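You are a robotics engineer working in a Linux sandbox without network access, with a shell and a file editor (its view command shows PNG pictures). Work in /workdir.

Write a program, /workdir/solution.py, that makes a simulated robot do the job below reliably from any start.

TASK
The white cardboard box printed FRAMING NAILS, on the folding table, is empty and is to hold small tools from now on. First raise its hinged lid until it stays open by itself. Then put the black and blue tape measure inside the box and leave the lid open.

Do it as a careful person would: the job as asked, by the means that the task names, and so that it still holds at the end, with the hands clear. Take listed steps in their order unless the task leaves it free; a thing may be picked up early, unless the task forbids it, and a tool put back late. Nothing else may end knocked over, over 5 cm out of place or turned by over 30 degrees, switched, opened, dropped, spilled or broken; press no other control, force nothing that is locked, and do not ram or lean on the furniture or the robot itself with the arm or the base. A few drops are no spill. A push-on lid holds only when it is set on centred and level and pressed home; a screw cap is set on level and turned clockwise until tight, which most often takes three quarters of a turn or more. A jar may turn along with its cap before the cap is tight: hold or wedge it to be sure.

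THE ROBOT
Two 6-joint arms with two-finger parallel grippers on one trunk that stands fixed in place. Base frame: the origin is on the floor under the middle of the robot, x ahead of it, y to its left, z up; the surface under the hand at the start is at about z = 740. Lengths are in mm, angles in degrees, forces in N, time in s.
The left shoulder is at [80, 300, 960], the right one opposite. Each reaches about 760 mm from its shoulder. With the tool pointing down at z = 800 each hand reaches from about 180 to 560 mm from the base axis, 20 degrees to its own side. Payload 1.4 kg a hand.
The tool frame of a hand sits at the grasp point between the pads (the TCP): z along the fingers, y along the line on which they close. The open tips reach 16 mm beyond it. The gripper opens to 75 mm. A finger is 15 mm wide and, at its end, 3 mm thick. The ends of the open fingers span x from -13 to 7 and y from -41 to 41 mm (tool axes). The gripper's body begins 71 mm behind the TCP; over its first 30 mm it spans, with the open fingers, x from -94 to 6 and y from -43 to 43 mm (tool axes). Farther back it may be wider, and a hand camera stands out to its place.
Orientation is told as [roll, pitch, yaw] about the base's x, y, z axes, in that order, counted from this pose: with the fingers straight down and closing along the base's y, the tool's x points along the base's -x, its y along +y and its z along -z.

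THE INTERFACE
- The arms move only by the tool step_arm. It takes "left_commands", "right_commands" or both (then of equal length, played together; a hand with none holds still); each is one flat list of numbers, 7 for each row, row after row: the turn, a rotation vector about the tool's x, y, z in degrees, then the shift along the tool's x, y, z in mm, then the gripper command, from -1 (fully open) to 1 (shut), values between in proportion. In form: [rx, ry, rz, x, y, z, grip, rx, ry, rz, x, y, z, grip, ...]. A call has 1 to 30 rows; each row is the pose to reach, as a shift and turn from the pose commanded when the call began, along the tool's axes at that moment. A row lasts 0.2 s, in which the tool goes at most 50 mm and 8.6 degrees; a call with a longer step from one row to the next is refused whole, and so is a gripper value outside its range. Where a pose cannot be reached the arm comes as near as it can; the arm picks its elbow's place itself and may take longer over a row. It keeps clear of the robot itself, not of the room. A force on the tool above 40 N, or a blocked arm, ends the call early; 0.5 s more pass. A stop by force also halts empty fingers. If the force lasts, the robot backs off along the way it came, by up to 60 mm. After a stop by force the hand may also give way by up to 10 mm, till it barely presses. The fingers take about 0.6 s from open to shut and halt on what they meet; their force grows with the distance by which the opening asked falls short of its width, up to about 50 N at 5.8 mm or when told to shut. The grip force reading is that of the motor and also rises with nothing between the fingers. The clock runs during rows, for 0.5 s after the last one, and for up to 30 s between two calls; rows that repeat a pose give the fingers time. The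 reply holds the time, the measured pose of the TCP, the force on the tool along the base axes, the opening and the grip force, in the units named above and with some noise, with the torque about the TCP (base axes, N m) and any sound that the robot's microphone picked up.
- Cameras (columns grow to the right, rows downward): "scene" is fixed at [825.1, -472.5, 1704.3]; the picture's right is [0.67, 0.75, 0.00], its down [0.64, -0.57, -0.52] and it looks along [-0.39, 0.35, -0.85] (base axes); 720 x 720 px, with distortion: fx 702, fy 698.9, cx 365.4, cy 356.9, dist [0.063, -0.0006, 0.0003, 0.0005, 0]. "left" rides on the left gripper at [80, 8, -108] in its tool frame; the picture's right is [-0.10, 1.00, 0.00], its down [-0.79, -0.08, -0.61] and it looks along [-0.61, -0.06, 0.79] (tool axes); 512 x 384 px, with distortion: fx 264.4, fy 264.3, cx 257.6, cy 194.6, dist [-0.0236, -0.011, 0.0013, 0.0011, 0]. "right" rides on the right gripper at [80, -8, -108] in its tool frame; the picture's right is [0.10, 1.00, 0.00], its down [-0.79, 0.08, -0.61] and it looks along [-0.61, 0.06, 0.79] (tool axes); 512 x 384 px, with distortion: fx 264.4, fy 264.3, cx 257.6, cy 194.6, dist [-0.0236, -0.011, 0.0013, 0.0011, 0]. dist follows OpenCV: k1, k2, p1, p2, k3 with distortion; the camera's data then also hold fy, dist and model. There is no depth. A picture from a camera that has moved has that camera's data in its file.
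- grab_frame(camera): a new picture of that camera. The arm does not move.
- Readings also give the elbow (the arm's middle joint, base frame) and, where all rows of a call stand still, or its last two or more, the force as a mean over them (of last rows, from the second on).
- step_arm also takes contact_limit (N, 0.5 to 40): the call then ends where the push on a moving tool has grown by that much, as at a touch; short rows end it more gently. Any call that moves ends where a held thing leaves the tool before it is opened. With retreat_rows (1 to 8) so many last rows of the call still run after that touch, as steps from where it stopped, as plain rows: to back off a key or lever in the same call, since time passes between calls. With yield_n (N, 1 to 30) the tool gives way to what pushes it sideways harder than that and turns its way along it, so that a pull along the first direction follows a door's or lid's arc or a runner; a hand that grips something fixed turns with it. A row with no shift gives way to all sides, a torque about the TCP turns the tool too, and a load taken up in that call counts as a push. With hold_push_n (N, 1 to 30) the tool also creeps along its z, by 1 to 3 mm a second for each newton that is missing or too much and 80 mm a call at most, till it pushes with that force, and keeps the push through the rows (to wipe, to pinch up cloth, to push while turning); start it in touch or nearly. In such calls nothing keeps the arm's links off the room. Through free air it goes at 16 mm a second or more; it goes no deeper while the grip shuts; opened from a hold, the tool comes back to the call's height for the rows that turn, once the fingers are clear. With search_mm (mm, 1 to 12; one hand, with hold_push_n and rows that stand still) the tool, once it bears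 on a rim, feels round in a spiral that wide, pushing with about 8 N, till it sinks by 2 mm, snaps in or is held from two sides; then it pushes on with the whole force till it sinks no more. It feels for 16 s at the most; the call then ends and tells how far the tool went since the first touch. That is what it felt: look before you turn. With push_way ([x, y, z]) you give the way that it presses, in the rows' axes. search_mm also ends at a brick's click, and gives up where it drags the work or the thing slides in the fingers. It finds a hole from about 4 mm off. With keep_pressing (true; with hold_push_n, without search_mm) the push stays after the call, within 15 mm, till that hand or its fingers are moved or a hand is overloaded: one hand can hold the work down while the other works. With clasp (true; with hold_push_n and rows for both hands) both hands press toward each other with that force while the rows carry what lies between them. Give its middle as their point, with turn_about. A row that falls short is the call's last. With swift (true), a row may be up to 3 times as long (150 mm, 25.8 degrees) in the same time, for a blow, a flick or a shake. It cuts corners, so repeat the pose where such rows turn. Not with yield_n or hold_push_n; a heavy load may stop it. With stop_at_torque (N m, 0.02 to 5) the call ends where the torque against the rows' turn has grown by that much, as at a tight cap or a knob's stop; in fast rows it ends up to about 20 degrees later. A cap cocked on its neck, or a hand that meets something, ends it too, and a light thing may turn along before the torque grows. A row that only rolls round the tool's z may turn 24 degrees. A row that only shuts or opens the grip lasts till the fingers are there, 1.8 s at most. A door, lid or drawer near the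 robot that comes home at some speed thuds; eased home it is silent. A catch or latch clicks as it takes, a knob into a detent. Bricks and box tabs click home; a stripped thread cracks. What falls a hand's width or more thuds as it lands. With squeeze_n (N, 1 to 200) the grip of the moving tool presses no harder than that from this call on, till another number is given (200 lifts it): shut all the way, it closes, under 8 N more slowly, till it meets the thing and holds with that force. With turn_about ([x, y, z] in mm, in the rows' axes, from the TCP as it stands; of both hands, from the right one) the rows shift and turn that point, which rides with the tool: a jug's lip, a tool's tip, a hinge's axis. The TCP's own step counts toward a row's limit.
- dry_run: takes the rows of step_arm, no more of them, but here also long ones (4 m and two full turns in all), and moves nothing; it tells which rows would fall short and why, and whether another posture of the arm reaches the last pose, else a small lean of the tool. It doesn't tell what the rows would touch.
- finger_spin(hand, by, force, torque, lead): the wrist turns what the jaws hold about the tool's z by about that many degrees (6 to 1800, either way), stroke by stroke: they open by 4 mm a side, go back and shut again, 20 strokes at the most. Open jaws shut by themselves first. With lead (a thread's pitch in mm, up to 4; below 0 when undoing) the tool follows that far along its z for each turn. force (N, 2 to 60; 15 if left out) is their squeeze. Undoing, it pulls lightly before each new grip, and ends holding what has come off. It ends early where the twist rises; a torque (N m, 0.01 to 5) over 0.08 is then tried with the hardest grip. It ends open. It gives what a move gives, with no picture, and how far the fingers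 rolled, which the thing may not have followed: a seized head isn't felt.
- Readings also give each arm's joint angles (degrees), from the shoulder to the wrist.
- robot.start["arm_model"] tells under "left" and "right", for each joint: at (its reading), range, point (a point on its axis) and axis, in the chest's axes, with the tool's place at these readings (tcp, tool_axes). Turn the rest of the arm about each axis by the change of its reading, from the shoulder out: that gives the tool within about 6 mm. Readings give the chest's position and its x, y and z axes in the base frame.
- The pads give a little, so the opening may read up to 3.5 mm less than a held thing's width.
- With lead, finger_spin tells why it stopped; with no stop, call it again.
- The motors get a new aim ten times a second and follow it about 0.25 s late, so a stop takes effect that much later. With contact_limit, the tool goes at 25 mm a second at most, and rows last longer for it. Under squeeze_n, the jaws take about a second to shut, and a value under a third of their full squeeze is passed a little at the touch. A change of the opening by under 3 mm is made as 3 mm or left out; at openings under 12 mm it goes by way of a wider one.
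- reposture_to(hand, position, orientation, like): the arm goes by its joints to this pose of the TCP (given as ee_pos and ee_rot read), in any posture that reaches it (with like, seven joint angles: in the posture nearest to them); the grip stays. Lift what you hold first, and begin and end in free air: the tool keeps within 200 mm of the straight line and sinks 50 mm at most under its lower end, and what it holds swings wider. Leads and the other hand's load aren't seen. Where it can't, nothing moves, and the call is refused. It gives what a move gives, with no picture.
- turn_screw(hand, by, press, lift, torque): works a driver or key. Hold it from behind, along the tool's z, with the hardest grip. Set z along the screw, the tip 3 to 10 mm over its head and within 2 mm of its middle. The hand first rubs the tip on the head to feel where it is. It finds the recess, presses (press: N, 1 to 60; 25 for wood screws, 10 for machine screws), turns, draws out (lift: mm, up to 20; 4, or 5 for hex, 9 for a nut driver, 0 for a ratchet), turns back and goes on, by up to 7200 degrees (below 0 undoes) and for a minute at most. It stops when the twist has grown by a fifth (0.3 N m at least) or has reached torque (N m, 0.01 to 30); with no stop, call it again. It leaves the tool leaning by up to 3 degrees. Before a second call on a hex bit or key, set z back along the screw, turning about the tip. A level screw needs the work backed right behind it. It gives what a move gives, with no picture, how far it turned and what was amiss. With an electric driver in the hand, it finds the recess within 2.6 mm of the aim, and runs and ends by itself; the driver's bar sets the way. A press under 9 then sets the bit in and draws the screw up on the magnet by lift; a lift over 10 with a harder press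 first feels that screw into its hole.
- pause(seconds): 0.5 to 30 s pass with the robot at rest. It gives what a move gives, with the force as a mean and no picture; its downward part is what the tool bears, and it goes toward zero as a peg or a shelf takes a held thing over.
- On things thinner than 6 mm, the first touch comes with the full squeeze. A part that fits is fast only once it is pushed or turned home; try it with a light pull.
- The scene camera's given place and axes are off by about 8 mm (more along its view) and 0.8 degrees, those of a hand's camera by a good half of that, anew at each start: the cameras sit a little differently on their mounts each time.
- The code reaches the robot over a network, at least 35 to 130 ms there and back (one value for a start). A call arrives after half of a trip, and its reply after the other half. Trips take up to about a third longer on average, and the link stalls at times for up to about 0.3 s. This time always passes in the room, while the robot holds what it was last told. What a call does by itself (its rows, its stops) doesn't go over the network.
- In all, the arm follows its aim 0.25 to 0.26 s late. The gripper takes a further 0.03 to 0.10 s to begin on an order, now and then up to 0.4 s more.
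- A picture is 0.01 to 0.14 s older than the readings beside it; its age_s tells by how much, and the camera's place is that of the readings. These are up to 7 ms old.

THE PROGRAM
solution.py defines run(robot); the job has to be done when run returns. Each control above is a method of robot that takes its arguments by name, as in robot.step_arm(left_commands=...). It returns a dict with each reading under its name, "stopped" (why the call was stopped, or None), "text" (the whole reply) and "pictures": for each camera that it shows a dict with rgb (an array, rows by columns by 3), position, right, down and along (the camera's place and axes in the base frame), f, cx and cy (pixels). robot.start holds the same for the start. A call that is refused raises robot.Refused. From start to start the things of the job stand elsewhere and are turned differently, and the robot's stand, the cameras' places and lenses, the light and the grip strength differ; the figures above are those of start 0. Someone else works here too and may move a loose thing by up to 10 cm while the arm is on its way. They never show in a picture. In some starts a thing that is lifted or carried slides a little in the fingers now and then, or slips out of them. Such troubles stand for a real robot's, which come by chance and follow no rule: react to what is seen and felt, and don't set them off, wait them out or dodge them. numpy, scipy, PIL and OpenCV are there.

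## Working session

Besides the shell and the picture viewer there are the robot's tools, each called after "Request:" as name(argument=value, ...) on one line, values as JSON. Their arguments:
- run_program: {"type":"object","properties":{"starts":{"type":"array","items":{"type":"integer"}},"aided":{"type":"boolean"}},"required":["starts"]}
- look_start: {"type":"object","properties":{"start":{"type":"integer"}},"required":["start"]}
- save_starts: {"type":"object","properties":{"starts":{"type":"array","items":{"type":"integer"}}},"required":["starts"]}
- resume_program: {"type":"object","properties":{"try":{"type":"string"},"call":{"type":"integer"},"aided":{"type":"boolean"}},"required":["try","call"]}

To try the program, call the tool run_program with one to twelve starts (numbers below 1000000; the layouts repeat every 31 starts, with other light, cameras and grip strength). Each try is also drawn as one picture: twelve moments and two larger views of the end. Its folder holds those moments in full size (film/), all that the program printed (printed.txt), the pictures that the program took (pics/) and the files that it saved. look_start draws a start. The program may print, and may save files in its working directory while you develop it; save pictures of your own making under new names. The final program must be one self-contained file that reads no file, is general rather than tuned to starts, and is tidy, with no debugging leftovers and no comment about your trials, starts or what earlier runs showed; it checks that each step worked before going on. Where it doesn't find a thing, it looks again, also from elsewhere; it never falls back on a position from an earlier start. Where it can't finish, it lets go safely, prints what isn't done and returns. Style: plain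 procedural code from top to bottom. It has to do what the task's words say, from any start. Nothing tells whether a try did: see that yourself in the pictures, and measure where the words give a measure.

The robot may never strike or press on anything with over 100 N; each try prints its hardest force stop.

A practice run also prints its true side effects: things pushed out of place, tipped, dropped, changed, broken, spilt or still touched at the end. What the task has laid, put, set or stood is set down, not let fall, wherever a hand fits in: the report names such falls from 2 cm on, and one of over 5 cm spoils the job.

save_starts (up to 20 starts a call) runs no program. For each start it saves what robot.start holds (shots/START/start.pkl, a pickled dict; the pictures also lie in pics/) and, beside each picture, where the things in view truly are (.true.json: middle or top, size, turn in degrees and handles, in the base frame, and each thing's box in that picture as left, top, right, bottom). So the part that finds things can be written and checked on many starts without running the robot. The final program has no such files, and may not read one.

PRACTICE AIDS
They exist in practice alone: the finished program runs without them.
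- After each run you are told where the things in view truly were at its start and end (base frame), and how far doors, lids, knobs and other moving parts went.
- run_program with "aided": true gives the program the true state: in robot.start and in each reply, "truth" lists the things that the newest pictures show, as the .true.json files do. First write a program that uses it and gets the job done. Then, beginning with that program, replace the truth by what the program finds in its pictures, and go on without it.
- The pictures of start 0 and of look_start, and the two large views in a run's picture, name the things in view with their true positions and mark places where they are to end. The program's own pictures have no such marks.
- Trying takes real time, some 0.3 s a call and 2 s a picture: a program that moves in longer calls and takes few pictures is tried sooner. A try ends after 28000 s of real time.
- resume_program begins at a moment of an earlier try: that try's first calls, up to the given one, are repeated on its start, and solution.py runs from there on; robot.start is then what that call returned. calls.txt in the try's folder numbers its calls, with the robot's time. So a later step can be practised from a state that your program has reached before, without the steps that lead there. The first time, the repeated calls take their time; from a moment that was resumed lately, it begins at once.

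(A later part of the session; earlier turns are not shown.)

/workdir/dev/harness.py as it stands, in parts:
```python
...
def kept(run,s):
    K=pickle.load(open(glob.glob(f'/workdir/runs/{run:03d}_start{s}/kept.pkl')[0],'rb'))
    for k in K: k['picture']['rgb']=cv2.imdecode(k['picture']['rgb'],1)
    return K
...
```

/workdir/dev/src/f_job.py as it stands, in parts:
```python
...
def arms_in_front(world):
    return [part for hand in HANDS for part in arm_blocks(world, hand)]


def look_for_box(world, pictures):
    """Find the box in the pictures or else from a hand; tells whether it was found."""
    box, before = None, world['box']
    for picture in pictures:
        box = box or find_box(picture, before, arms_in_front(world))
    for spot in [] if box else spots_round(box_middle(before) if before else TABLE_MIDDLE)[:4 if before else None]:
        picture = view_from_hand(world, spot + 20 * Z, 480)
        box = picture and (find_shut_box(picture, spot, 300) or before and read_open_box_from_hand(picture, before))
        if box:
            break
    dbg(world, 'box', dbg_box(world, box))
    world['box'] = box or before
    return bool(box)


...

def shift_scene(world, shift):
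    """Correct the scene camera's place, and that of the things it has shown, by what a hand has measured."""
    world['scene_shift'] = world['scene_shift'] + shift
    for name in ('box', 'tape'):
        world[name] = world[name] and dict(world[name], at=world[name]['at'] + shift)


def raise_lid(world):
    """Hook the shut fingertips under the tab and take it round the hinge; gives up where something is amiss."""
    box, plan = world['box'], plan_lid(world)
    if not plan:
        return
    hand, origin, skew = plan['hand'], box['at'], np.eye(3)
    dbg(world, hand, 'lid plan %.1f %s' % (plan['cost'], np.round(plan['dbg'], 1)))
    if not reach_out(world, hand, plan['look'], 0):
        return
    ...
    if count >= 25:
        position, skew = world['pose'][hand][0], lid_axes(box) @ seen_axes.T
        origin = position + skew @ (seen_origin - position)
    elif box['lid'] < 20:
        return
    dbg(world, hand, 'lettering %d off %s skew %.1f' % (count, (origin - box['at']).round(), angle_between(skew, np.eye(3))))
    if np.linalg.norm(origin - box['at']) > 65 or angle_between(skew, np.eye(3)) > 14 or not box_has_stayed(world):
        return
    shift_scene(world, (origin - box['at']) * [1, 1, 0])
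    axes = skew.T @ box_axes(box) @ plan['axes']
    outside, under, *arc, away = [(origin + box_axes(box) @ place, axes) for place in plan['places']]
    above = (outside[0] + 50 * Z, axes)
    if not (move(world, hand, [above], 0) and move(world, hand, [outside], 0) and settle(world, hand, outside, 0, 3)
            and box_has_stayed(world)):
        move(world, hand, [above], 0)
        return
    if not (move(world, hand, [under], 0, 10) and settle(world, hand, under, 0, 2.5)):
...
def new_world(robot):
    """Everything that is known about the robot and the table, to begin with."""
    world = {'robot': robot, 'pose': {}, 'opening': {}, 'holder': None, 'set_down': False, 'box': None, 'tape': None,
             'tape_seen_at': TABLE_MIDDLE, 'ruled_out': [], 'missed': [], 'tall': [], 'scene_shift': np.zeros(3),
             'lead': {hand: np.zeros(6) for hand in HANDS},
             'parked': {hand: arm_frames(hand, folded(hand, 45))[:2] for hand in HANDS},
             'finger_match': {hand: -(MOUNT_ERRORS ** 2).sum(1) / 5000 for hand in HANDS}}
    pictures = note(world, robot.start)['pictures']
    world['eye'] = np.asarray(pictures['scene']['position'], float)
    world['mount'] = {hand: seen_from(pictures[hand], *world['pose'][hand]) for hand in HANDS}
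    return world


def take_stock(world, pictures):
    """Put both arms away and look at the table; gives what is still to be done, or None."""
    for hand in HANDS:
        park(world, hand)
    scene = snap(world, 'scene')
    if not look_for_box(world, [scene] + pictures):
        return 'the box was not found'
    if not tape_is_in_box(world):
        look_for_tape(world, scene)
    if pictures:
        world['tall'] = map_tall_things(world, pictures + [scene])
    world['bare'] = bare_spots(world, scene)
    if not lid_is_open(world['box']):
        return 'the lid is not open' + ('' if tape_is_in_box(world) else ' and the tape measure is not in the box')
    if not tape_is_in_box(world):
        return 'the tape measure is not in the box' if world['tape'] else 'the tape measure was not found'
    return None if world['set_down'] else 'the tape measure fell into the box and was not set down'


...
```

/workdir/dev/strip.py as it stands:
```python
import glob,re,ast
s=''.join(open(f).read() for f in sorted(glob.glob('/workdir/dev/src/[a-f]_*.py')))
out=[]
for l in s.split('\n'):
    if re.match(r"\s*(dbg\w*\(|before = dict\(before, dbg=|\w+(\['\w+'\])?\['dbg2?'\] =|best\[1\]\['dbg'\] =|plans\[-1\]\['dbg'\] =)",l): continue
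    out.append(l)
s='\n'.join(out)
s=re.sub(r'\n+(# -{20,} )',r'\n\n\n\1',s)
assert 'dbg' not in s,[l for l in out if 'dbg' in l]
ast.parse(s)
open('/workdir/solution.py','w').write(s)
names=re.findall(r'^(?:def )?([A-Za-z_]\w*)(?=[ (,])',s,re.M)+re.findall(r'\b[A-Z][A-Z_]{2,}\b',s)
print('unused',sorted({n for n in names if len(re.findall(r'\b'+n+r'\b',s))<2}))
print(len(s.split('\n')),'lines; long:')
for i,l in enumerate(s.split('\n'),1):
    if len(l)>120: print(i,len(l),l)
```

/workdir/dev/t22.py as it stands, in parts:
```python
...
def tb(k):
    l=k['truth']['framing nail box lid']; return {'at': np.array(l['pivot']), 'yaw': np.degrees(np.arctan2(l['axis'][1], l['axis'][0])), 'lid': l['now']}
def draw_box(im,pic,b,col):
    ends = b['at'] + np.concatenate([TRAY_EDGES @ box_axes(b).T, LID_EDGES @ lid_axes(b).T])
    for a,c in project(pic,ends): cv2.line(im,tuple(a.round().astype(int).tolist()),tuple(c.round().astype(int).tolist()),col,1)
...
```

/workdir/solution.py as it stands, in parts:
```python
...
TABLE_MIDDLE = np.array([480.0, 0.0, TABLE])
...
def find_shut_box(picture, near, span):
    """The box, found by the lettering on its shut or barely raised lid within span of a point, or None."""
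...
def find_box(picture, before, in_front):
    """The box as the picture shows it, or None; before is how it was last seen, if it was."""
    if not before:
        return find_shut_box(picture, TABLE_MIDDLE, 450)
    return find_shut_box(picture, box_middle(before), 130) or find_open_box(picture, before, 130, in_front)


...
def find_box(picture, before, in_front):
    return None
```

```bash
cd /workdir/dev; for s in 204 209 5 47; do echo == $s; grep -v " down " ../runs/021_start$s/log.txt | cut -c1-150; done
```

```text
== 204
  0.0 box err [12. -2.] 1 lid 0 0 | lid -0 shift [0. 0. 0.] 0 | tape [372.0, 211.0, 773.0] -160.0 1
  0.0 tape err [ 3. -1.  1.] -2 w30 score 1.23
  0.0 left lid plan 2.7 [ 0.7 15.  19.  45.   1. ]
  0.0 left lettering 69 off [-14.  -2.   2.] skew 0.8
  0.0 stay None
  0.0 stay None
  0.0 box err [3. 1.] 1 lid 119 [-0.  1.  0. 52. 14.] | lid 119 shift [ 3. -7.  0.] 0
  0.0 tape err [-11.  -3.   1.] -2 w30 score 1.22
  0.0 left take 1.2 heading 18 tilt 15 lean 0 inside True
  0.0 tape err [-4.  2.  7.] 4 w30 score 1.38
  0.0 tape err [-5.  0. 10.] 3 w30 score 1.42
 73.6 left gripped 31.7 err [-0.1  0.8 -1.8] | tape [371.0, 214.0, 773.0] -159.0 1
 76.2 left put 1.1 inside True open 31.7 | tape [362.0, 217.0, 813.0] -159.0 2
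 78.4 left STOP stopped in row 4 (left hand): the held thing left the tool; the commanded pose is now the measured one | tape [424.0, 208.0, 773.0] 18
 80.8 left LOST
 80.8 box err [3. 1.] 1 lid 119 [-0.  1.  0. 48. 15.]
 80.8 tape err [-10.  -3.   1.] -2 w30 score 1.56
 80.8 left take 1.2 heading 358 tilt 15 lean 0 inside True
 80.8 tape err [-2.  3.  8.] 4 w30 score 1.43
 80.8 tape err [-2.  2.  6.] 3 w30 score 1.40
109.0 left gripped 31.7 err [ 2.1  1.1 -0.3] | tape [424.0, 212.0, 773.0] -178.0 1
111.6 left put 1.1 inside True open 31.5 | tape [407.0, 215.0, 779.0] -180.0 1
114.2 left STOP stopped in row 7 (left hand): the held thing left the tool; the commanded pose is now the measured one | tape [515.0, 170.0, 756.0] -1
116.7 left LOST
116.7 box err [3. 1.] 1 lid 119 [-0.  1.  0. 57. 14.]
116.7 tape err [-8. -1. -1.] 2 w68 score 1.29
116.7 left take 4.2 heading 34 tilt 15 lean 0 inside True
116.7 tape err [2. 2. 5.] -0 w68 score 1.58
116.7 tape err [ 1. -1.  6.] 1 w68 score 1.63
116.7 tape err [ 0. -2.  7.] -2 w68 score 1.70
146.6 left gripped 66.6 err [ 0.3  1.4 -0.1] | tape [515.0, 172.0, 756.0] -148.0 90
149.3 left put 4.0 inside True open 66.6 | tape [507.0, 175.0, 784.0] -148.0 88
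149.3 stay None | tape [374.0, -73.0, 860.0] 120.0 91
167.4 left let go | tape [373.0, -70.0, 759.0] 120.0 90
167.4 tape err [ 0. -7. 11.] -8 w68 score 1.29
167.4 box err [3. 1.] 1 lid 118 [-0.  1. -0. 57. 13.]
167.4 end None
== 209
  0.0 box err [61. 52.] 4 lid 0 0 | lid -0 shift [0. 0. 0.] 0 | tape [436.0, 313.0, 773.0] -82.0 1
  0.0 tape err [14.  3.  1.] 0 w30 score 1.13
  0.0 left lid plan 5.8 [ 0.5  7.5 13.9 19.3  1.4]
  0.0 box err [35. 24.] 4 lid 0 0
  0.0 tape err [14.  3.  1.] 0 w30 score 1.12
  0.0 left lid plan 5.0 [ 0.5 16.4 13.9 19.3  1.4]
  0.0 left lettering 44 off [-24. -31.  -5.] skew 2.7
  0.0 stay None
  0.0 stay None
  0.0 box err [8. 9.] 6 lid 116 [-6.  1.  2. 43. 19.] | lid 117 shift [ 12. -11.   0.] -2
  0.0 tape err [-10. -28.   1.] 0 w30 score 1.12
  0.0 left take 6.1 heading -82 tilt 0 lean 0 inside False
  0.0 tape err [-1.  6. 10.] 1 w30 score 1.22
  0.0 tape err [-1. 10.  7.] 2 w30 score 1.48
109.3 left gripped 31.7 err [ 0.3  0.8 -0.9] | tape [437.0, 313.0, 774.0] -82.0 0
111.8 left put 6.1 inside False open 31.7 | tape [433.0, 313.0, 809.0] -82.0 1
111.8 stay None | tape [314.0, 59.0, 857.0] -106.0 1
123.8 left let go | tape [311.0, 60.0, 773.0] -106.0 1
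123.8 tape err [ 4. 10. 12.] 0 w30 score 0.97
123.8 box err [8. 9.] 6 lid 115 [-6.  1.  2. 39. 20.]
123.8 tape err [ -6. -26.   1.] 0 w30 score 1.62
123.8 right take 2.6 heading 74 tilt 30 lean 0 inside True
123.8 tape err [-4. 18. 16.] 12 w30 score 1.46
123.8 tape err [-2. 23. 11.] 11 w30 score 1.37
158.9 right gripped 32.1 err [1.3 2.6 0.8] | tape [311.0, 60.0, 774.0] -102.0 1
161.3 right put 2.0 inside True open 32.1 | tape [306.0, 53.0, 805.0] -102.0 3
161.3 stay None | tape [558.0, -113.0, 877.0] 175.0 2
177.4 right let go | tape [558.0, -115.0, 776.0] 175.0 1
177.4 tape err [5. 6. 7.] 10 w30 score 1.38
177.4 box err [8. 9.] 6 lid 115 [-5.  1.  1. 41. 19.]
177.4 end None
== 5
  0.0 box err [12. -1.] 1 lid 0 0 | lid -0 shift [0. 0. 0.] 0 | tape [448.0, 91.0, 773.0] -37.0 1
  0.0 tape err [-12.  -3.   1.] 0 w30 score 1.60
  0.0 right lid plan 1.7 [ 0.6 32.3 43.4 39.   0.7]
  0.0 right lettering 59 off [-16.   5.   2.] skew 1.8
  0.0 stay None
  0.0 stay None
  0.0 box None | lid 118 shift [ 0. -1.  0.] -1
  0.0 end the box was not found
== 47
  0.0 box err [22. 43.] -0 lid 0 0 | lid -0 shift [0. 0. 0.] 0 | tape [224.0, 311.0, 773.0] 93.0 1
  0.0 tape err [ 2. -3.  1.] -1 w30 score 0.80
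  0.0 left lid plan 1.6 [ 0.6 34.  45.5 41.6  0.7]
  0.0 left lettering 60 off [-23. -42.  10.] skew 3.1
  0.0 stay None
  0.0 stay None
  0.0 box err [-2.  3.] -0 lid 118 [  4.  -1.  -0. 107.  14.] | lid 120 shift [ 0. -2.  0.] 0
  0.0 tape err [-21. -46.   1.] -1 w30 score 0.86
  0.0 left take 68.0 heading 296 tilt -15 lean -15 inside False
  0.0 tape err [-11.  -4.   4.] -2 w30 score 0.94
  0.0 tape err [-7. -4.  4.] 0 w30 score 1.13
 69.0 left gripped 32.0 err [ 1.9  2.3 -0. ] | tape [219.0, 310.0, 776.0] 114.0 10
 71.1 left put 4.4 inside False open 32.0 | tape [222.0, 308.0, 817.0] 114.0 10
 71.1 stay None | tape [276.0, 301.0, 862.0] -92.0 5
 88.5 left let go | tape [279.0, 278.0, 773.0] -92.0 1
 88.5 tape err [ 3. -0. 14.] 0 w30 score 0.82
 88.5 box err [-2.  3.] -0 lid 118 [  4.  -1.  -0. 107.  13.]
 88.5 tape err [-22. -46.   1.] 0 w30 score 1.07
 88.5 left take 1.5 heading -92 tilt 22 lean 0 inside True
 88.5 tape err [ -2. -12.  -1.] 2 w30 score 0.90
 88.5 tape err [ 1. -0.  9.] 4 w30 score 1.58
117.5 left gripped 31.7 err [ 0.1  0.  -1. ] | tape [279.0, 278.0, 773.0] -91.0 0
119.5 left put 0.4 inside True open 31.7 | tape [274.0, 278.0, 816.0] -91.0 0
119.5 stay None | tape [479.0, 140.0, 885.0] -77.0 1
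135.5 left let go | tape [485.0, 141.0, 776.0] -77.0 1
135.5 tape None
135.5 box err [-2.  3.] -0 lid 118 [ 4. -1. -0. 95. 13.]
135.5 tape err [-25. -48.  -2.] 0 w30 score 1.39
135.5 end None
```

```bash
cd /workdir/dev && cat > t29.py <<'EOF'
from t22 import *
K=kept(21,5); ims=[]
for i,k in enumerate(K):
    print(i,k['camera'],end=' | ')
for k in K[-4:]:
    im=k['picture']['rgb'][...,::-1].copy(); draw_box(im,k['picture'],tb(k),(0,255,0)); ims.append(cv2.resize(im,(640,480)))
cv2.imwrite('z.png',np.vstack([np.hstack(ims[i:i+2]) for i in range(0,4,2)]))
EOF
python t29.py
```

```text
0 right | 1 right | 2 left | 3 left | 4 scene | 5 right | 6 right | 7 scene | 8 scene | 9 scene | 10 right | 11 right | 12 left | 13 right | 
```

View /workdir/dev/z.png

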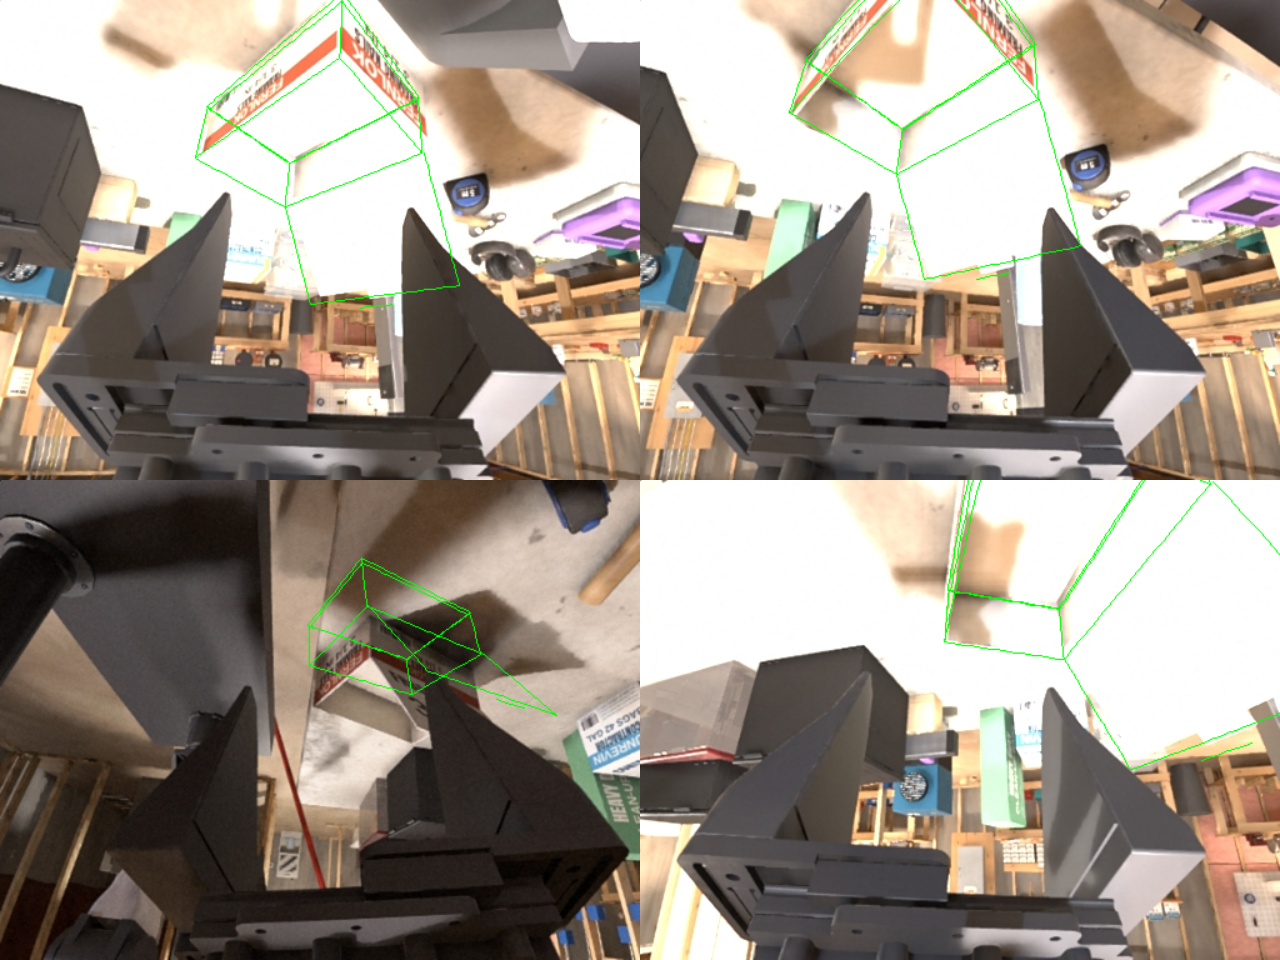

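```bash
cd /workdir/dev && python - <<'EOF'
s=open('src/f_job.py').read()
old=s[s.index('def look_for_box'):s.index("    for spot in [] if box else")]
new='''def look_for_box(world, scene, pictures):
    """Find the box in the scene's picture, in the others or else from a hand; tells whether it was found."""
    before = world['box']
    box = find_box(scene, before, arms_in_front(world))
    world['scene_shows_box'] = bool(box)
    for picture in pictures:
        box = box or find_shut_box(picture, TABLE_MIDDLE, 450)
'''
s=s.replace(old,new)
s=s.replace("if not look_for_box(world, [scene] + pictures):","if not look_for_box(world, scene, pictures):")
old=s[s.index('def shift_scene'):s.index('def raise_lid')]
new='''def shift_box(world, shift):
    """Correct the box's place by what a hand has measured, and the scene camera's with it if it gave that place."""
    world['box'] = dict(world['box'], at=world['box']['at'] + shift)
    if world['scene_shows_box']:
        world['scene_shift'] = world['scene_shift'] + shift
        world['tape'] = world['tape'] and dict(world['tape'], at=world['tape']['at'] + shift)


'''
s=s.replace(old,new).replace("shift_scene(world, (origin","shift_box(world, (origin")
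s=s.replace("""'tall': [], 'scene_shift': np.zeros(3),
""","""'tall': [],
             'scene_shift': np.zeros(3), 'scene_shows_box': False,
""")
open('src/f_job.py','w').write(s)
EOF
python strip.py | tail -2; python -m pyflakes ../solution.py; OMP_NUM_THREADS=1 timeout 400 python mock.py 0 14 2>&1 | cut -c1-160; grep -n "dbg\|import\|open(" ../solution.py; cat src/d_ztall.py
```

```text
unused ['BORDER_REPLICATE', 'BQW', 'FRAMING', 'INMNOHKQ', 'INTER_AREA', 'Lengths', 'MORPH_CLOSE', 'MORPH_ELLIPSE', 'MORPH_OPEN', 'MORPH_TOPHAT', 'NAILS']
1440 lines; long:
0 black calls 56 19s Not done: the box was not found.
1 white calls 57 20s Not done: the box was not found.
2 noise calls 56 20s Not done: the box was not found.
3 still calls 69 45s Not done: the lid is not open and the tape measure is not in the box.
4 chaos calls 258 45s The lid is open and the tape measure is in the box.
6 chaos calls 58 12s The lid is open and the tape measure is in the box.
7 chaos calls 61 11s The lid is open and the tape measure is in the box.
5 chaos calls 205 44s Not done: the lid is not open and the tape measure is not in the box.
9 chaos calls 170 41s Not done: the lid is not open.
8 chaos calls 243 43s Not done: the tape measure is not in the box.
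11 chaos calls 36 8s Not done: the box was not found.
10 chaos calls 150 31s The lid is open and the tape measure is in the box.
13 chaos calls 98 23s Not done: the lid is not open and the tape measure is not in the box.
12 chaos calls 191 55s Not done: the tape measure is not in the box.
5:import base64
6:import itertools
7:import zlib
9:import cv2
10:import numpy as np
11:from scipy.ndimage import map_coordinates
12:from scipy.optimize import least_squares, minimize
13:from scipy.spatial.transform import Rotation
75:def lid_is_open(box):
890:    opened = with_lid_open(now)
903:def with_lid_open(world):
904:    return world if lid_is_open(world['box']) else dict(world, box=dict(world['box'], lid=LID_AIM))
916:        by_then = with_lid_open(now) if inside else now
932:        if hand == take['hand'] and (lid_is_open(world['box']) or not inside):
1019:    if not lid_is_open(box):
1195:    in_the_box = [box_middle(world['box']) - 50 * Z] if lid_is_open(world['box']) else []
1414:    if not lid_is_open(world['box']):
1424:    return not now['inside'] and now['cost'] < plan_take(with_lid_open(world))['cost'] - 2
1434:        if lid_is_open(world['box']) or (world['tape'] and not world['set_down'] and lid_would_hinder(world)):

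# ---------------------------------------------------------------- tall things on the table

def robot_cover(world, picture):
    """The part of the picture that the robot itself, or the box, fills."""
    solids = STAND + [block(box_middle(world['box']) - 42 * Z, [125, 90, 45], box_axes(world['box']))]
    rows, columns = picture['rgb'].shape[:2]
    pixels = grid(range(2, rows, 4), range(2, columns, 4))[:, ::-1]
    rays = sight_lines(picture, pixels)
    covered = hidden(picture['position'] + 2000 * rays, picture['position'], solids)
    for hand in HANDS:
        centres, radii = whole_arm(hand, joints_for(hand, *picture['poses'][hand])[0])
        centres = centres - picture['position']
        ahead, apart = rays @ centres.T, np.linalg.norm(centres, axis=1)
        covered |= ((apart ** 2 - ahead ** 2 < (radii + 0.012 * apart) ** 2) & (ahead > 0) & (apart > 75)).any(1)
    return cv2.resize(covered.reshape(rows // 4, -1).astype(np.float32), (columns, rows))


def map_tall_things(world, pictures):
    """For the tall black things and the tall blue ones, their top and how far each cell of the table is from them.

    One stands where the pictures show its colour all the way up from the table.
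    """
    columns = CELLS[:, :, None] + np.arange(15, 195, 16)[:, None] * Z
    counts = 0
    for picture in pictures:
        red, green, blue = against_table(picture) + 0.03
        bluish = (blue > 1.1 * red) & (green > 0.3)
        foreign = (blue > 1.1 * red) | (green < 0.22) | ((green < 0.4) & (blue > 0.83 * red))
        pixels = project(picture, columns)
        seen = in_picture(picture, pixels) & (sample(robot_cover(world, picture), pixels) < 0.1)
        masks = [cv2.GaussianBlur(mask.astype(np.float32), (0, 0), 2) for mask in (bluish, foreign, ~foreign)]
        counts = counts + np.array([(seen * sample(mask, pixels)).sum(-1) for mask in masks])
    bluish, filled, free = counts
    known = [box_middle(world['box'])] + ([world['tape']['at']] if world['tape'] else [])
    tall = (filled > 6) & (filled > 2.5 * free) & (CELLS[..., 0] > 280)
    tall &= gaps(CELLS, 0, [block(at, [0, 0, 100]) for at in known]) > 110
    tall = cv2.morphologyEx(tall.astype(np.uint8), cv2.MORPH_OPEN, np.ones((3, 3), np.uint8)) > 0
    world['dbg'] = (CELLS, filled, free, tall * (1 - 0.6 * (bluish < 0.25 * filled)))
    maps = []
    for height, cells in ((BLACK_CLUTTER, tall), (BLUE_CLUTTER, tall & (bluish > 0.25 * filled))):
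        if cells.any():
            distances = CELL_SIZE * cv2.distanceTransform((~cells).astype(np.uint8), cv2.DIST_L2, 5)
            maps.append((TABLE + height, np.maximum(distances - 8, 0)))
    return maps


def bare_spots(world, picture):
    """Spots between the arms where the picture shows nothing but table, or where the tape measure stands now."""
    red, green, blue = against_table(picture) + 0.03
    light = cv2.GaussianBlur(np.log(green), (0, 0), 1.5)
    steep = np.hypot(*np.gradient(light)) * picture['f'] / np.linalg.norm(picture['position'] - TABLE_MIDDLE) > 0.03
    odd = steep | (green < 0.35) | (blue > 1.15 * red) | (blue < 0.75 * red) | (robot_cover(world, picture) > 0.1)
    spots = grid(range(280, 561, 35), range(-210, 281, 35), [TABLE])
    patches = spots[:, None] + grid(range(-60, 61, 6), range(-60, 61, 6), [0])
    pixels = project(picture, patches)
    odd = (sample(odd.astype(np.float32), pixels) > 0.5) | ~in_picture(picture, pixels)
    box, tape = world['box'], tape_blocks(world['tape'])
    odd |= hidden(patches, picture['position'], box_blocks(box))
    if tape:
        odd &= ~hidden(patches, picture['position'], tape) & (gaps(patches, 0, tape) > 25)
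    keep_free = [block(box_middle(box), [BOX_HALF_LENGTH, BOX_DEPTH / 2, 100], box_axes(box))]
    if not lid_is_open(box):
        keep_free.append(block(box['at'] + box_axes(box) @ [0, TAB_END + 50, -BOX_HEIGHT], [0, 0, 0], rounding=60))
    cost = odd.mean(1) + (gaps(spots, 0, keep_free) < 70)
    order = np.argsort(cost)[:30]
    world['dbg2'] = spots, cost
    return spots[order[cost[order] < 0.08]]
python3.13: No module named pyflakes
```

```bash
cd /workdir && cp solution.py dev/final_v2.py && md5sum solution.py
```

```text
7e146b4bd7ae481792578b7dabc5a4a6  solution.py
```

Request:
run_program(starts=[212,213,214,215,216,217,218,219,220,221,222,223])

```text
start 212: the program ran to its end; ended at 106 s after 50 calls; force stops 0; side effects: none; picture: runs/022_start212/film.png
truly, at the start (base frame, mm): framing nail box lid middle [432.0, -192.0, 826.0], turned to -0.0 degrees (shut 0.0, open 125.0); tape measure middle [416.0, 153.0, 773.0], turned -12.0 degrees; framing nail box middle [431.0, -193.0, 782.0], turned 124.0 degrees; hammer middle [565.0, 170.0, 756.0], turned 94.0 degrees; battery charger middle [375.0, 520.0, 779.0], turned 98.0 degrees; blue water beaker middle [675.0, 190.0, 870.0], turned 90.0 degrees; battery pack middle [539.0, 553.0, 766.0], turned 110.0 degrees; black tool case lid middle [618.0, -605.0, 933.0], turned to -0.0 degrees (shut 0.0, open 115.0); black tool case middle [615.0, -605.0, 832.0], turned 87.0 degrees; ear defenders middle [690.0, 500.0, 781.0], turned 170.0 degrees
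truly, at the end (base frame, mm): framing nail box lid middle [325.0, -266.0, 893.0], turned to 122.2 degrees (shut 0.0, open 125.0); tape measure middle [422.0, -183.0, 776.0], turned -59.0 degrees; battery charger middle [375.0, 520.0, 779.0], turned 98.0 degrees; black tool case lid middle [618.0, -605.0, 933.0], turned to -0.0 degrees (shut 0.0, open 115.0); framing nail box middle [429.0, -198.0, 782.0], turned 123.0 degrees
truly, parts that move: framing nail box lid turns from 0 (shut) to 125 (open) degrees: -0 at the start, -0 to 122.2 on the way, 122.2 at the end; black tool case lid turns from 0 (shut) to 115 (open) degrees: -0 at the start, -0 to -0 on the way, -0 at the end; short lag screw tub lid turns from 0 (shut) to 115 (open) degrees: -0 at the start, -0 to -0 on the way, -0 at the end; long lag screw tub lid turns from 0 (shut) to 115 (open) degrees: -0 at the start, -0 to -0 on the way, -0 at the end
The lid is open and the tape measure is in the box.

start 213: the program ran to its end; ended at 90 s after 42 calls; force stops 0; side effects: none; picture: runs/022_start213/film.png
truly, at the start (base frame, mm): framing nail box lid middle [469.0, -199.0, 826.0], turned to -0.0 degrees (shut 0.0, open 125.0); tape measure middle [260.0, -3.0, 773.0], turned -55.0 degrees; framing nail box middle [470.0, -200.0, 782.0], turned -155.0 degrees; hammer middle [515.0, 120.0, 756.0], turned 94.0 degrees; battery charger middle [325.0, 470.0, 779.0], turned 98.0 degrees; battery pack middle [489.0, 503.0, 766.0], turned 110.0 degrees; blue water beaker middle [625.0, 140.0, 870.0], turned 90.0 degrees; ear defenders middle [640.0, 450.0, 781.0], turned 170.0 degrees; black tool case lid middle [568.0, -655.0, 933.0], turned to -0.0 degrees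 (shut 0.0, open 115.0); black tool case middle [565.0, -655.0, 832.0], turned 87.0 degrees; two-inch lag screw middle [790.0, -142.0, 831.0], turned 2.0 degrees; three-inch lag screw middle [776.0, -101.0, 750.0], turned 96.0 degrees
truly, at the end (base frame, mm): framing nail box lid middle [522.0, -309.0, 896.0], turned to 118.5 degrees (shut 0.0, open 125.0); tape measure middle [459.0, -210.0, 776.0], turned 28.0 degrees; framing nail box inside top [470.0, -200.0, 743.0], turned -154.0 degrees; battery charger middle [325.0, 470.0, 779.0], turned 98.0 degrees; battery pack middle [489.0, 503.0, 766.0], turned 110.0 degrees; black tool case lid middle [568.0, -655.0, 933.0], turned to -0.0 degrees (shut 0.0, open 115.0); black tool case middle [565.0, -655.0, 832.0], turned 87.0 degrees
truly, parts that move: framing nail box lid turns from 0 (shut) to 125 (open) degrees: -0 at the start, -0 to 118.5 on the way, 118.5 at the end; black tool case lid turns from 0 (shut) to 115 (open) degrees: -0 at the start, -0 to -0 on the way, -0 at the end; short lag screw tub lid turns from 0 (shut) to 115 (open) degrees: -0 at the start, -0 to -0 on the way, -0 at the end; long lag screw tub lid turns from 0 (shut) to 115 (open) degrees: -0 at the start, -0 to -0 on the way, -0 at the end
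The lid is open and the tape measure is in the box.

start 214: the program ran to its end; ended at 94 s after 44 calls; force stops 0; side effects: none; picture: runs/022_start214/film.png
truly, at the start (base frame, mm): framing nail box lid middle [466.0, -146.0, 826.0], turned to -0.0 degrees (shut 0.0, open 125.0); tape measure middle [435.0, 98.0, 773.0], turned 33.0 degrees; framing nail box middle [466.0, -148.0, 782.0], turned -170.0 degrees; hammer middle [565.0, 220.0, 756.0], turned 94.0 degrees; blue water beaker middle [675.0, 240.0, 870.0], turned 90.0 degrees; battery charger middle [375.0, 570.0, 779.0], turned 98.0 degrees; black tool case lid middle [618.0, -555.0, 933.0], turned to -0.0 degrees (shut 0.0, open 115.0); black tool case middle [615.0, -555.0, 832.0], turned 87.0 degrees; battery pack middle [539.0, 603.0, 766.0], turned 110.0 degrees; ear defenders middle [690.0, 550.0, 781.0], turned 170.0 degrees; level rest block middle [750.0, -555.0, 784.0], turned 91.0 degrees
truly, at the end (base frame, mm): framing nail box lid middle [488.0, -269.0, 897.0], turned to 117.1 degrees (shut 0.0, open 125.0); tape measure middle [453.0, -155.0, 776.0], turned -74.0 degrees; framing nail box inside top [470.0, -152.0, 743.0], turned -171.0 degrees; battery charger middle [375.0, 570.0, 779.0], turned 98.0 degrees; black tool case lid middle [618.0, -555.0, 933.0], turned to -0.0 degrees (shut 0.0, open 115.0); battery pack middle [539.0, 603.0, 766.0], turned 110.0 degrees; black tool case middle [615.0, -555.0, 832.0], turned 87.0 degrees
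truly, parts that move: framing nail box lid turns from 0 (shut) to 125 (open) degrees: -0 at the start, -0 to 117.1 on the way, 117.1 at the end; black tool case lid turns from 0 (shut) to 115 (open) degrees: -0 at the start, -0 to -0 on the way, -0 at the end; long lag screw tub lid turns from 0 (shut) to 115 (open) degrees: -0 at the start, -0 to -0 on the way, -0 at the end; short lag screw tub lid turns from 0 (shut) to 115 (open) degrees: -0 at the start, -0 to -0 on the way, -0 at the end
The lid is open and the tape measure is in the box.

start 215: the program ran to its end; ended at 96 s after 42 calls; force stops 0; side effects: none; picture: runs/022_start215/film.png
truly, at the start (base frame, mm): framing nail box lid middle [408.0, -176.0, 826.0], turned to -0.0 degrees (shut 0.0, open 125.0); tape measure middle [440.0, 182.0, 773.0], turned -10.0 degrees; framing nail box middle [410.0, -176.0, 782.0], turned -93.0 degrees; hammer middle [565.0, 220.0, 756.0], turned 94.0 degrees; blue water beaker middle [675.0, 240.0, 870.0], turned 90.0 degrees; battery charger middle [375.0, 570.0, 779.0], turned 98.0 degrees; black tool case lid middle [618.0, -555.0, 933.0], turned to -0.0 degrees (shut 0.0, open 115.0); black tool case middle [615.0, -555.0, 832.0], turned 87.0 degrees; battery pack middle [539.0, 603.0, 766.0], turned 110.0 degrees; ear defenders middle [690.0, 550.0, 781.0], turned 170.0 degrees; spirit level middle [750.0, -550.0, 854.0], turned 91.0 degrees; level rest block middle [750.0, -555.0, 784.0], turned 91.0 degrees
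truly, at the end (base frame, mm): framing nail box lid middle [530.0, -181.0, 897.0], turned to 117.6 degrees (shut 0.0, open 125.0); tape measure middle [419.0, -114.0, 776.0], turned -61.0 degrees; framing nail box inside top [412.0, -176.0, 743.0], turned -93.0 degrees; battery charger middle [375.0, 570.0, 779.0], turned 98.0 degrees; black tool case lid middle [618.0, -555.0, 933.0], turned to -0.0 degrees (shut 0.0, open 115.0); framing nail box middle [412.0, -176.0, 782.0], turned -93.0 degrees; black tool case middle [615.0, -555.0, 832.0], turned 87.0 degrees; hammer middle [565.0, 220.0, 756.0], turned 94.0 degrees
truly, parts that move: framing nail box lid turns from 0 (shut) to 125 (open) degrees: -0 at the start, -0 to 117.6 on the way, 117.6 at the end; black tool case lid turns from 0 (shut) to 115 (open) degrees: -0 at the start, -0 to -0 on the way, -0 at the end; short lag screw tub lid turns from 0 (shut) to 115 (open) degrees: -0 at the start, -0 to -0 on the way, -0 at the end; long lag screw tub lid turns from 0 (shut) to 115 (open) degrees: -0 at the start, -0 to -0 on the way, -0 at the end
The lid is open and the tape measure is in the box.

start 216: the program ran to its end; ended at 94 s after 42 calls; force stops 0; side effects: none; picture: runs/022_start216/film.png
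truly, at the start (base frame, mm): framing nail box lid middle [519.0, -174.0, 826.0], turned to -0.0 degrees (shut 0.0, open 125.0); tape measure middle [355.0, 162.0, 773.0], turned -106.0 degrees; hammer middle [515.0, 170.0, 756.0], turned 94.0 degrees; framing nail box middle [521.0, -174.0, 782.0], turned -92.0 degrees; blue water beaker middle [625.0, 190.0, 870.0], turned 90.0 degrees; battery charger middle [325.0, 520.0, 779.0], turned 98.0 degrees; battery pack middle [489.0, 553.0, 766.0], turned 110.0 degrees; black tool case lid middle [568.0, -605.0, 933.0], turned to -0.0 degrees (shut 0.0, open 115.0); black tool case middle [565.0, -605.0, 832.0], turned 87.0 degrees; ear defenders middle [640.0, 500.0, 781.0], turned 170.0 degrees; spirit level middle [700.0, -600.0, 854.0], turned 91.0 degrees; two-inch lag screw middle [790.0, -92.0, 831.0], turned 2.0 degrees
truly, at the end (base frame, mm): framing nail box lid middle [643.0, -178.0, 896.0], turned to 118.0 degrees (shut 0.0, open 125.0); tape measure middle [528.0, -189.0, 776.0], turned 179.0 degrees; battery charger middle [325.0, 520.0, 779.0], turned 98.0 degrees; black tool case lid middle [568.0, -605.0, 933.0], turned to -0.0 degrees (shut 0.0, open 115.0); battery pack middle [489.0, 553.0, 766.0], turned 110.0 degrees; black tool case middle [565.0, -605.0, 832.0], turned 87.0 degrees; hammer middle [515.0, 170.0, 756.0], turned 94.0 degrees
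truly, parts that move: framing nail box lid turns from 0 (shut) to 125 (open) degrees: -0 at the start, -0 to 118 on the way, 118 at the end; black tool case lid turns from 0 (shut) to 115 (open) degrees: -0 at the start, -0 to -0 on the way, -0 at the end; short lag screw tub lid turns from 0 (shut) to 115 (open) degrees: -0 at the start, -0 to -0 on the way, -0 at the end; long lag screw tub lid turns from 0 (shut) to 115 (open) degrees: -0 at the start, -0 to -0 on the way, -0 at the end
The lid is open and the tape measure is in the box.

start 217: the program ran to its end; ended at 92 s after 43 calls; force stops 0; side effects: none; picture: runs/022_start217/film.png
truly, at the start (base frame, mm): framing nail box lid middle [573.0, -246.0, 826.0], turned to -0.0 degrees (shut 0.0, open 125.0); tape measure middle [433.0, 71.0, 773.0], turned -180.0 degrees; battery charger middle [375.0, 470.0, 779.0], turned 98.0 degrees; framing nail box middle [572.0, -245.0, 782.0], turned 24.0 degrees; hammer middle [565.0, 120.0, 756.0], turned 94.0 degrees; battery pack middle [539.0, 503.0, 766.0], turned 110.0 degrees; blue water beaker middle [675.0, 140.0, 870.0], turned 90.0 degrees; ear defenders middle [690.0, 450.0, 781.0], turned 170.0 degrees; black tool case lid middle [618.0, -655.0, 933.0], turned to -0.0 degrees (shut 0.0, open 115.0); black tool case middle [615.0, -655.0, 832.0], turned 87.0 degrees
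truly, at the end (base frame, mm): framing nail box lid middle [521.0, -127.0, 896.0], turned to 118.2 degrees (shut 0.0, open 125.0); tape measure middle [554.0, -245.0, 776.0], turned 180.0 degrees; battery charger middle [375.0, 470.0, 779.0], turned 98.0 degrees; battery pack middle [539.0, 503.0, 766.0], turned 110.0 degrees; black tool case lid middle [618.0, -655.0, 933.0], turned to -0.0 degrees (shut 0.0, open 115.0)
truly, parts that move: framing nail box lid turns from 0 (shut) to 125 (open) degrees: -0 at the start, -0 to 118.2 on the way, 118.2 at the end; black tool case lid turns from 0 (shut) to 115 (open) degrees: -0 at the start, -0 to -0 on the way, -0 at the end; short lag screw tub lid turns from 0 (shut) to 115 (open) degrees: -0 at the start, -0 to -0 on the way, -0 at the end; long lag screw tub lid turns from 0 (shut) to 115 (open) degrees: -0 at the start, -0 to -0 on the way, -0 at the end
The lid is open and the tape measure is in the box.

start 218: the program ran to its end; ended at 104 s after 51 calls; force stops 0; side effects: none; picture: runs/022_start218/film.png
truly, at the start (base frame, mm): framing nail box lid middle [624.0, -176.0, 826.0], turned to -0.0 degrees (shut 0.0, open 125.0); tape measure middle [378.0, 191.0, 773.0], turned -2.0 degrees; hammer middle [565.0, 170.0, 756.0], turned 94.0 degrees; battery charger middle [375.0, 520.0, 779.0], turned 98.0 degrees; framing nail box middle [625.0, -175.0, 782.0], turned -65.0 degrees; blue water beaker middle [675.0, 190.0, 870.0], turned 90.0 degrees; battery pack middle [539.0, 553.0, 766.0], turned 110.0 degrees; black tool case lid middle [618.0, -605.0, 933.0], turned to -0.0 degrees (shut 0.0, open 115.0); black tool case middle [615.0, -605.0, 832.0],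 turned 87.0 degrees; ear defenders middle [690.0, 500.0, 781.0], turned 170.0 degrees
truly, at the end (base frame, mm): framing nail box lid middle [737.0, -123.0, 897.0], turned to 117.7 degrees (shut 0.0, open 125.0); tape measure middle [627.0, -153.0, 776.0], turned 31.0 degrees; framing nail box inside top [629.0, -174.0, 743.0], turned -64.0 degrees; battery charger middle [375.0, 520.0, 779.0], turned 98.0 degrees; battery pack middle [539.0, 553.0, 766.0], turned 110.0 degrees; black tool case lid middle [618.0, -605.0, 933.0], turned to -0.0 degrees (shut 0.0, open 115.0)
truly, parts that move: framing nail box lid turns from 0 (shut) to 125 (open) degrees: -0 at the start, -0 to 117.7 on the way, 117.7 at the end; black tool case lid turns from 0 (shut) to 115 (open) degrees: -0 at the start, -0 to -0 on the way, -0 at the end; short lag screw tub lid turns from 0 (shut) to 115 (open) degrees: -0 at the start, -0 to -0 on the way, -0 at the end; long lag screw tub lid turns from 0 (shut) to 115 (open) degrees: -0 at the start, -0 to -0 on the way, -0 at the end
The lid is open and the tape measure is in the box.

start 219: the program ran to its end; ended at 96 s after 46 calls; force stops 0; side effects: none; picture: runs/022_start219/film.png
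truly, at the start (base frame, mm): framing nail box lid middle [463.0, -206.0, 826.0], turned to -0.0 degrees (shut 0.0, open 125.0); tape measure middle [447.0, 116.0, 773.0], turned -150.0 degrees; framing nail box middle [465.0, -206.0, 782.0], turned -81.0 degrees; hammer middle [565.0, 170.0, 756.0], turned 94.0 degrees; battery charger middle [375.0, 520.0, 779.0], turned 98.0 degrees; blue water beaker middle [675.0, 190.0, 870.0], turned 90.0 degrees; battery pack middle [539.0, 553.0, 766.0], turned 110.0 degrees; black tool case lid middle [618.0, -605.0, 933.0], turned to -0.0 degrees (shut 0.0, open 115.0); black tool case middle [615.0, -605.0, 832.0], turned 87.0 degrees; ear defenders middle [690.0, 500.0, 781.0], turned 170.0 degrees
truly, at the end (base frame, mm): framing nail box lid middle [584.0, -187.0, 897.0], turned to 117.8 degrees (shut 0.0, open 125.0); tape measure middle [490.0, -205.0, 776.0], turned 177.0 degrees; battery charger middle [375.0, 520.0, 779.0], turned 98.0 degrees; black tool case lid middle [618.0, -605.0, 933.0], turned to -0.0 degrees (shut 0.0, open 115.0); battery pack middle [539.0, 553.0, 766.0], turned 110.0 degrees
truly, parts that move: framing nail box lid turns from 0 (shut) to 125 (open) degrees: -0 at the start, -0 to 117.8 on the way, 117.8 at the end; black tool case lid turns from 0 (shut) to 115 (open) degrees: -0 at the start, -0 to -0 on the way, -0 at the end; short lag screw tub lid turns from 0 (shut) to 115 (open) degrees: -0 at the start, -0 to -0 on the way, -0 at the end; long lag screw tub lid turns from 0 (shut) to 115 (open) degrees: -0 at the start, -0 to -0 on the way, -0 at the end
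The lid is open and the tape measure is in the box.

start 220: the program ran to its end; ended at 98 s after 44 calls; force stops 0; side effects: none; picture: runs/022_start220/film.png
truly, at the start (base frame, mm): framing nail box lid middle [457.0, -205.0, 826.0], turned to -0.0 degrees (shut 0.0, open 125.0); tape measure middle [241.0, 88.0, 773.0], turned 74.0 degrees; framing nail box middle [457.0, -203.0, 782.0], turned 8.0 degrees; hammer middle [515.0, 170.0, 756.0], turned 94.0 degrees; blue water beaker middle [625.0, 190.0, 870.0], turned 90.0 degrees; battery charger middle [325.0, 520.0, 779.0], turned 98.0 degrees; battery pack middle [489.0, 553.0, 766.0], turned 110.0 degrees; black tool case lid middle [568.0, -605.0, 933.0], turned to -0.0 degrees (shut 0.0, open 115.0); black tool case middle [565.0, -605.0, 832.0], turned 87.0 degrees; ear defenders middle [640.0, 500.0, 781.0], turned 170.0 degrees; spirit level middle [700.0, -600.0, 854.0], turned 91.0 degrees; two-inch lag screw middle [790.0, -92.0, 831.0], turned 2.0 degrees
truly, at the end (base frame, mm): framing nail box lid middle [441.0, -79.0, 894.0], turned to 120.9 degrees (shut 0.0, open 125.0); tape measure middle [451.0, -198.0, 776.0], turned 13.0 degrees; framing nail box inside top [459.0, -201.0, 743.0], turned 8.0 degrees; battery charger middle [325.0, 520.0, 779.0], turned 98.0 degrees; black tool case lid middle [568.0, -605.0, 933.0], turned to -0.0 degrees (shut 0.0, open 115.0); battery pack middle [489.0, 553.0, 766.0], turned 110.0 degrees; black tool case middle [565.0, -605.0, 832.0], turned 87.0 degrees
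truly, parts that move: framing nail box lid turns from 0 (shut) to 125 (open) degrees: -0 at the start, -0 to 120.9 on the way, 120.9 at the end; black tool case lid turns from 0 (shut) to 115 (open) degrees: -0 at the start, -0 to -0 on the way, -0 at the end; short lag screw tub lid turns from 0 (shut) to 115 (open) degrees: -0 at the start, -0 to -0 on the way, -0 at the end; long lag screw tub lid turns from 0 (shut) to 115 (open) degrees: -0 at the start, -0 to -0 on the way, -0 at the end
The lid is open and the tape measure is in the box.

start 221: the program ran to its end; ended at 99 s after 43 calls; force stops 0; side effects: none; picture: runs/022_start221/film.png
truly, at the start (base frame, mm): framing nail box lid middle [605.0, -224.0, 826.0], turned to -0.0 degrees (shut 0.0, open 125.0); tape measure middle [397.0, 203.0, 773.0], turned -154.0 degrees; hammer middle [565.0, 170.0, 756.0], turned 94.0 degrees; battery charger middle [375.0, 520.0, 779.0], turned 98.0 degrees; framing nail box middle [606.0, -223.0, 782.0], turned -56.0 degrees; blue water beaker middle [675.0, 190.0, 870.0], turned 90.0 degrees; battery pack middle [539.0, 553.0, 766.0], turned 110.0 degrees; black tool case lid middle [618.0, -605.0, 933.0], turned to -0.0 degrees (shut 0.0, open 115.0); black tool case middle [615.0, -605.0, 832.0], turned 87.0 degrees; ear defenders middle [690.0, 500.0, 781.0], turned 170.0 degrees
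truly, at the end (base frame, mm): framing nail box lid middle [709.0, -155.0, 896.0], turned to 118.7 degrees (shut 0.0, open 125.0); tape measure middle [604.0, -205.0, 776.0], turned -151.0 degrees; framing nail box inside top [609.0, -222.0, 743.0], turned -56.0 degrees; battery charger middle [375.0, 520.0, 779.0], turned 98.0 degrees; black tool case lid middle [618.0, -605.0, 933.0], turned to -0.0 degrees (shut 0.0, open 115.0); battery pack middle [539.0, 553.0, 766.0], turned 110.0 degrees
truly, parts that move: framing nail box lid turns from 0 (shut) to 125 (open) degrees: -0 at the start, -0 to 118.7 on the way, 118.7 at the end; black tool case lid turns from 0 (shut) to 115 (open) degrees: -0 at the start, -0 to -0 on the way, -0 at the end; short lag screw tub lid turns from 0 (shut) to 115 (open) degrees: -0 at the start, -0 to -0 on the way, -0 at the end; long lag screw tub lid turns from 0 (shut) to 115 (open) degrees: -0 at the start, -0 to -0 on the way, -0 at the end
The lid is open and the tape measure is in the box.

start 222: the program ran to its end; ended at 98 s after 46 calls; force stops 0; side effects: none; picture: runs/022_start222/film.png
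truly, at the start (base frame, mm): framing nail box lid middle [373.0, -247.0, 826.0], turned to -0.0 degrees (shut 0.0, open 125.0); tape measure middle [448.0, 91.0, 773.0], turned -37.0 degrees; framing nail box middle [374.0, -246.0, 782.0], turned -24.0 degrees; battery charger middle [375.0, 470.0, 779.0], turned 98.0 degrees; hammer middle [565.0, 120.0, 756.0], turned 94.0 degrees; battery pack middle [539.0, 503.0, 766.0], turned 110.0 degrees; blue water beaker middle [675.0, 140.0, 870.0], turned 90.0 degrees; ear defenders middle [690.0, 450.0, 781.0], turned 170.0 degrees; black tool case middle [615.0, -655.0, 832.0], turned 87.0 degrees
truly, at the end (base frame, mm): framing nail box lid middle [424.0, -137.0, 897.0], turned to 117.7 degrees (shut 0.0, open 125.0); tape measure middle [355.0, -230.0, 776.0], turned 57.0 degrees; battery charger middle [375.0, 470.0, 779.0], turned 98.0 degrees; framing nail box middle [374.0, -245.0, 782.0], turned -25.0 degrees; battery pack middle [539.0, 503.0, 766.0], turned 110.0 degrees; black tool case lid middle [618.0, -655.0, 933.0], turned to -0.0 degrees (shut 0.0, open 115.0)
truly, parts that move: framing nail box lid turns from 0 (shut) to 125 (open) degrees: -0 at the start, -0 to 117.7 on the way, 117.7 at the end; black tool case lid turns from 0 (shut) to 115 (open) degrees: -0 at the start, -0 to -0 on the way, -0 at the end; short lag screw tub lid turns from 0 (shut) to 115 (open) degrees: -0 at the start, -0 to -0 on the way, -0 at the end
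The lid is open and the tape measure is in the box.

start 223: the program ran to its end; ended at 97 s after 45 calls; force stops 0; side effects: none; picture: runs/022_start223/film.png
truly, at the start (base frame, mm): framing nail box lid middle [540.0, -157.0, 826.0], turned to -0.0 degrees (shut 0.0, open 125.0); tape measure middle [390.0, 203.0, 773.0], turned 49.0 degrees; hammer middle [565.0, 170.0, 756.0], turned 94.0 degrees; framing nail box middle [539.0, -156.0, 782.0], turned 49.0 degrees; battery charger middle [375.0, 520.0, 779.0], turned 98.0 degrees; blue water beaker middle [675.0, 190.0, 870.0], turned 90.0 degrees; battery pack middle [539.0, 553.0, 766.0], turned 110.0 degrees; black tool case lid middle [618.0, -605.0, 933.0], turned to -0.0 degrees (shut 0.0, open 115.0); black tool case middle [615.0, -605.0, 832.0], turned 87.0 degrees; ear defenders middle [690.0, 500.0, 781.0], turned 170.0 degrees
truly, at the end (base frame, mm): framing nail box lid middle [445.0, -73.0, 896.0], turned to 118.7 degrees (shut 0.0, open 125.0); tape measure middle [496.0, -170.0, 776.0], turned 72.0 degrees; framing nail box inside top [536.0, -152.0, 743.0], turned 49.0 degrees; battery charger middle [375.0, 520.0, 779.0], turned 98.0 degrees; black tool case lid middle [618.0, -605.0, 933.0], turned to -0.0 degrees (shut 0.0, open 115.0); battery pack middle [539.0, 553.0, 766.0], turned 110.0 degrees
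truly, parts that move: framing nail box lid turns from 0 (shut) to 125 (open) degrees: -0 at the start, -0 to 118.7 on the way, 118.7 at the end; black tool case lid turns from 0 (shut) to 115 (open) degrees: -0 at the start, -0 to -0 on the way, -0 at the end; short lag screw tub lid turns from 0 (shut) to 115 (open) degrees: -0 at the start, -0 to -0 on the way, -0 at the end; long lag screw tub lid turns from 0 (shut) to 115 (open) degrees: -0 at the start, -0 to -0 on the way, -0 at the end
The lid is open and the tape measure is in the box.
```

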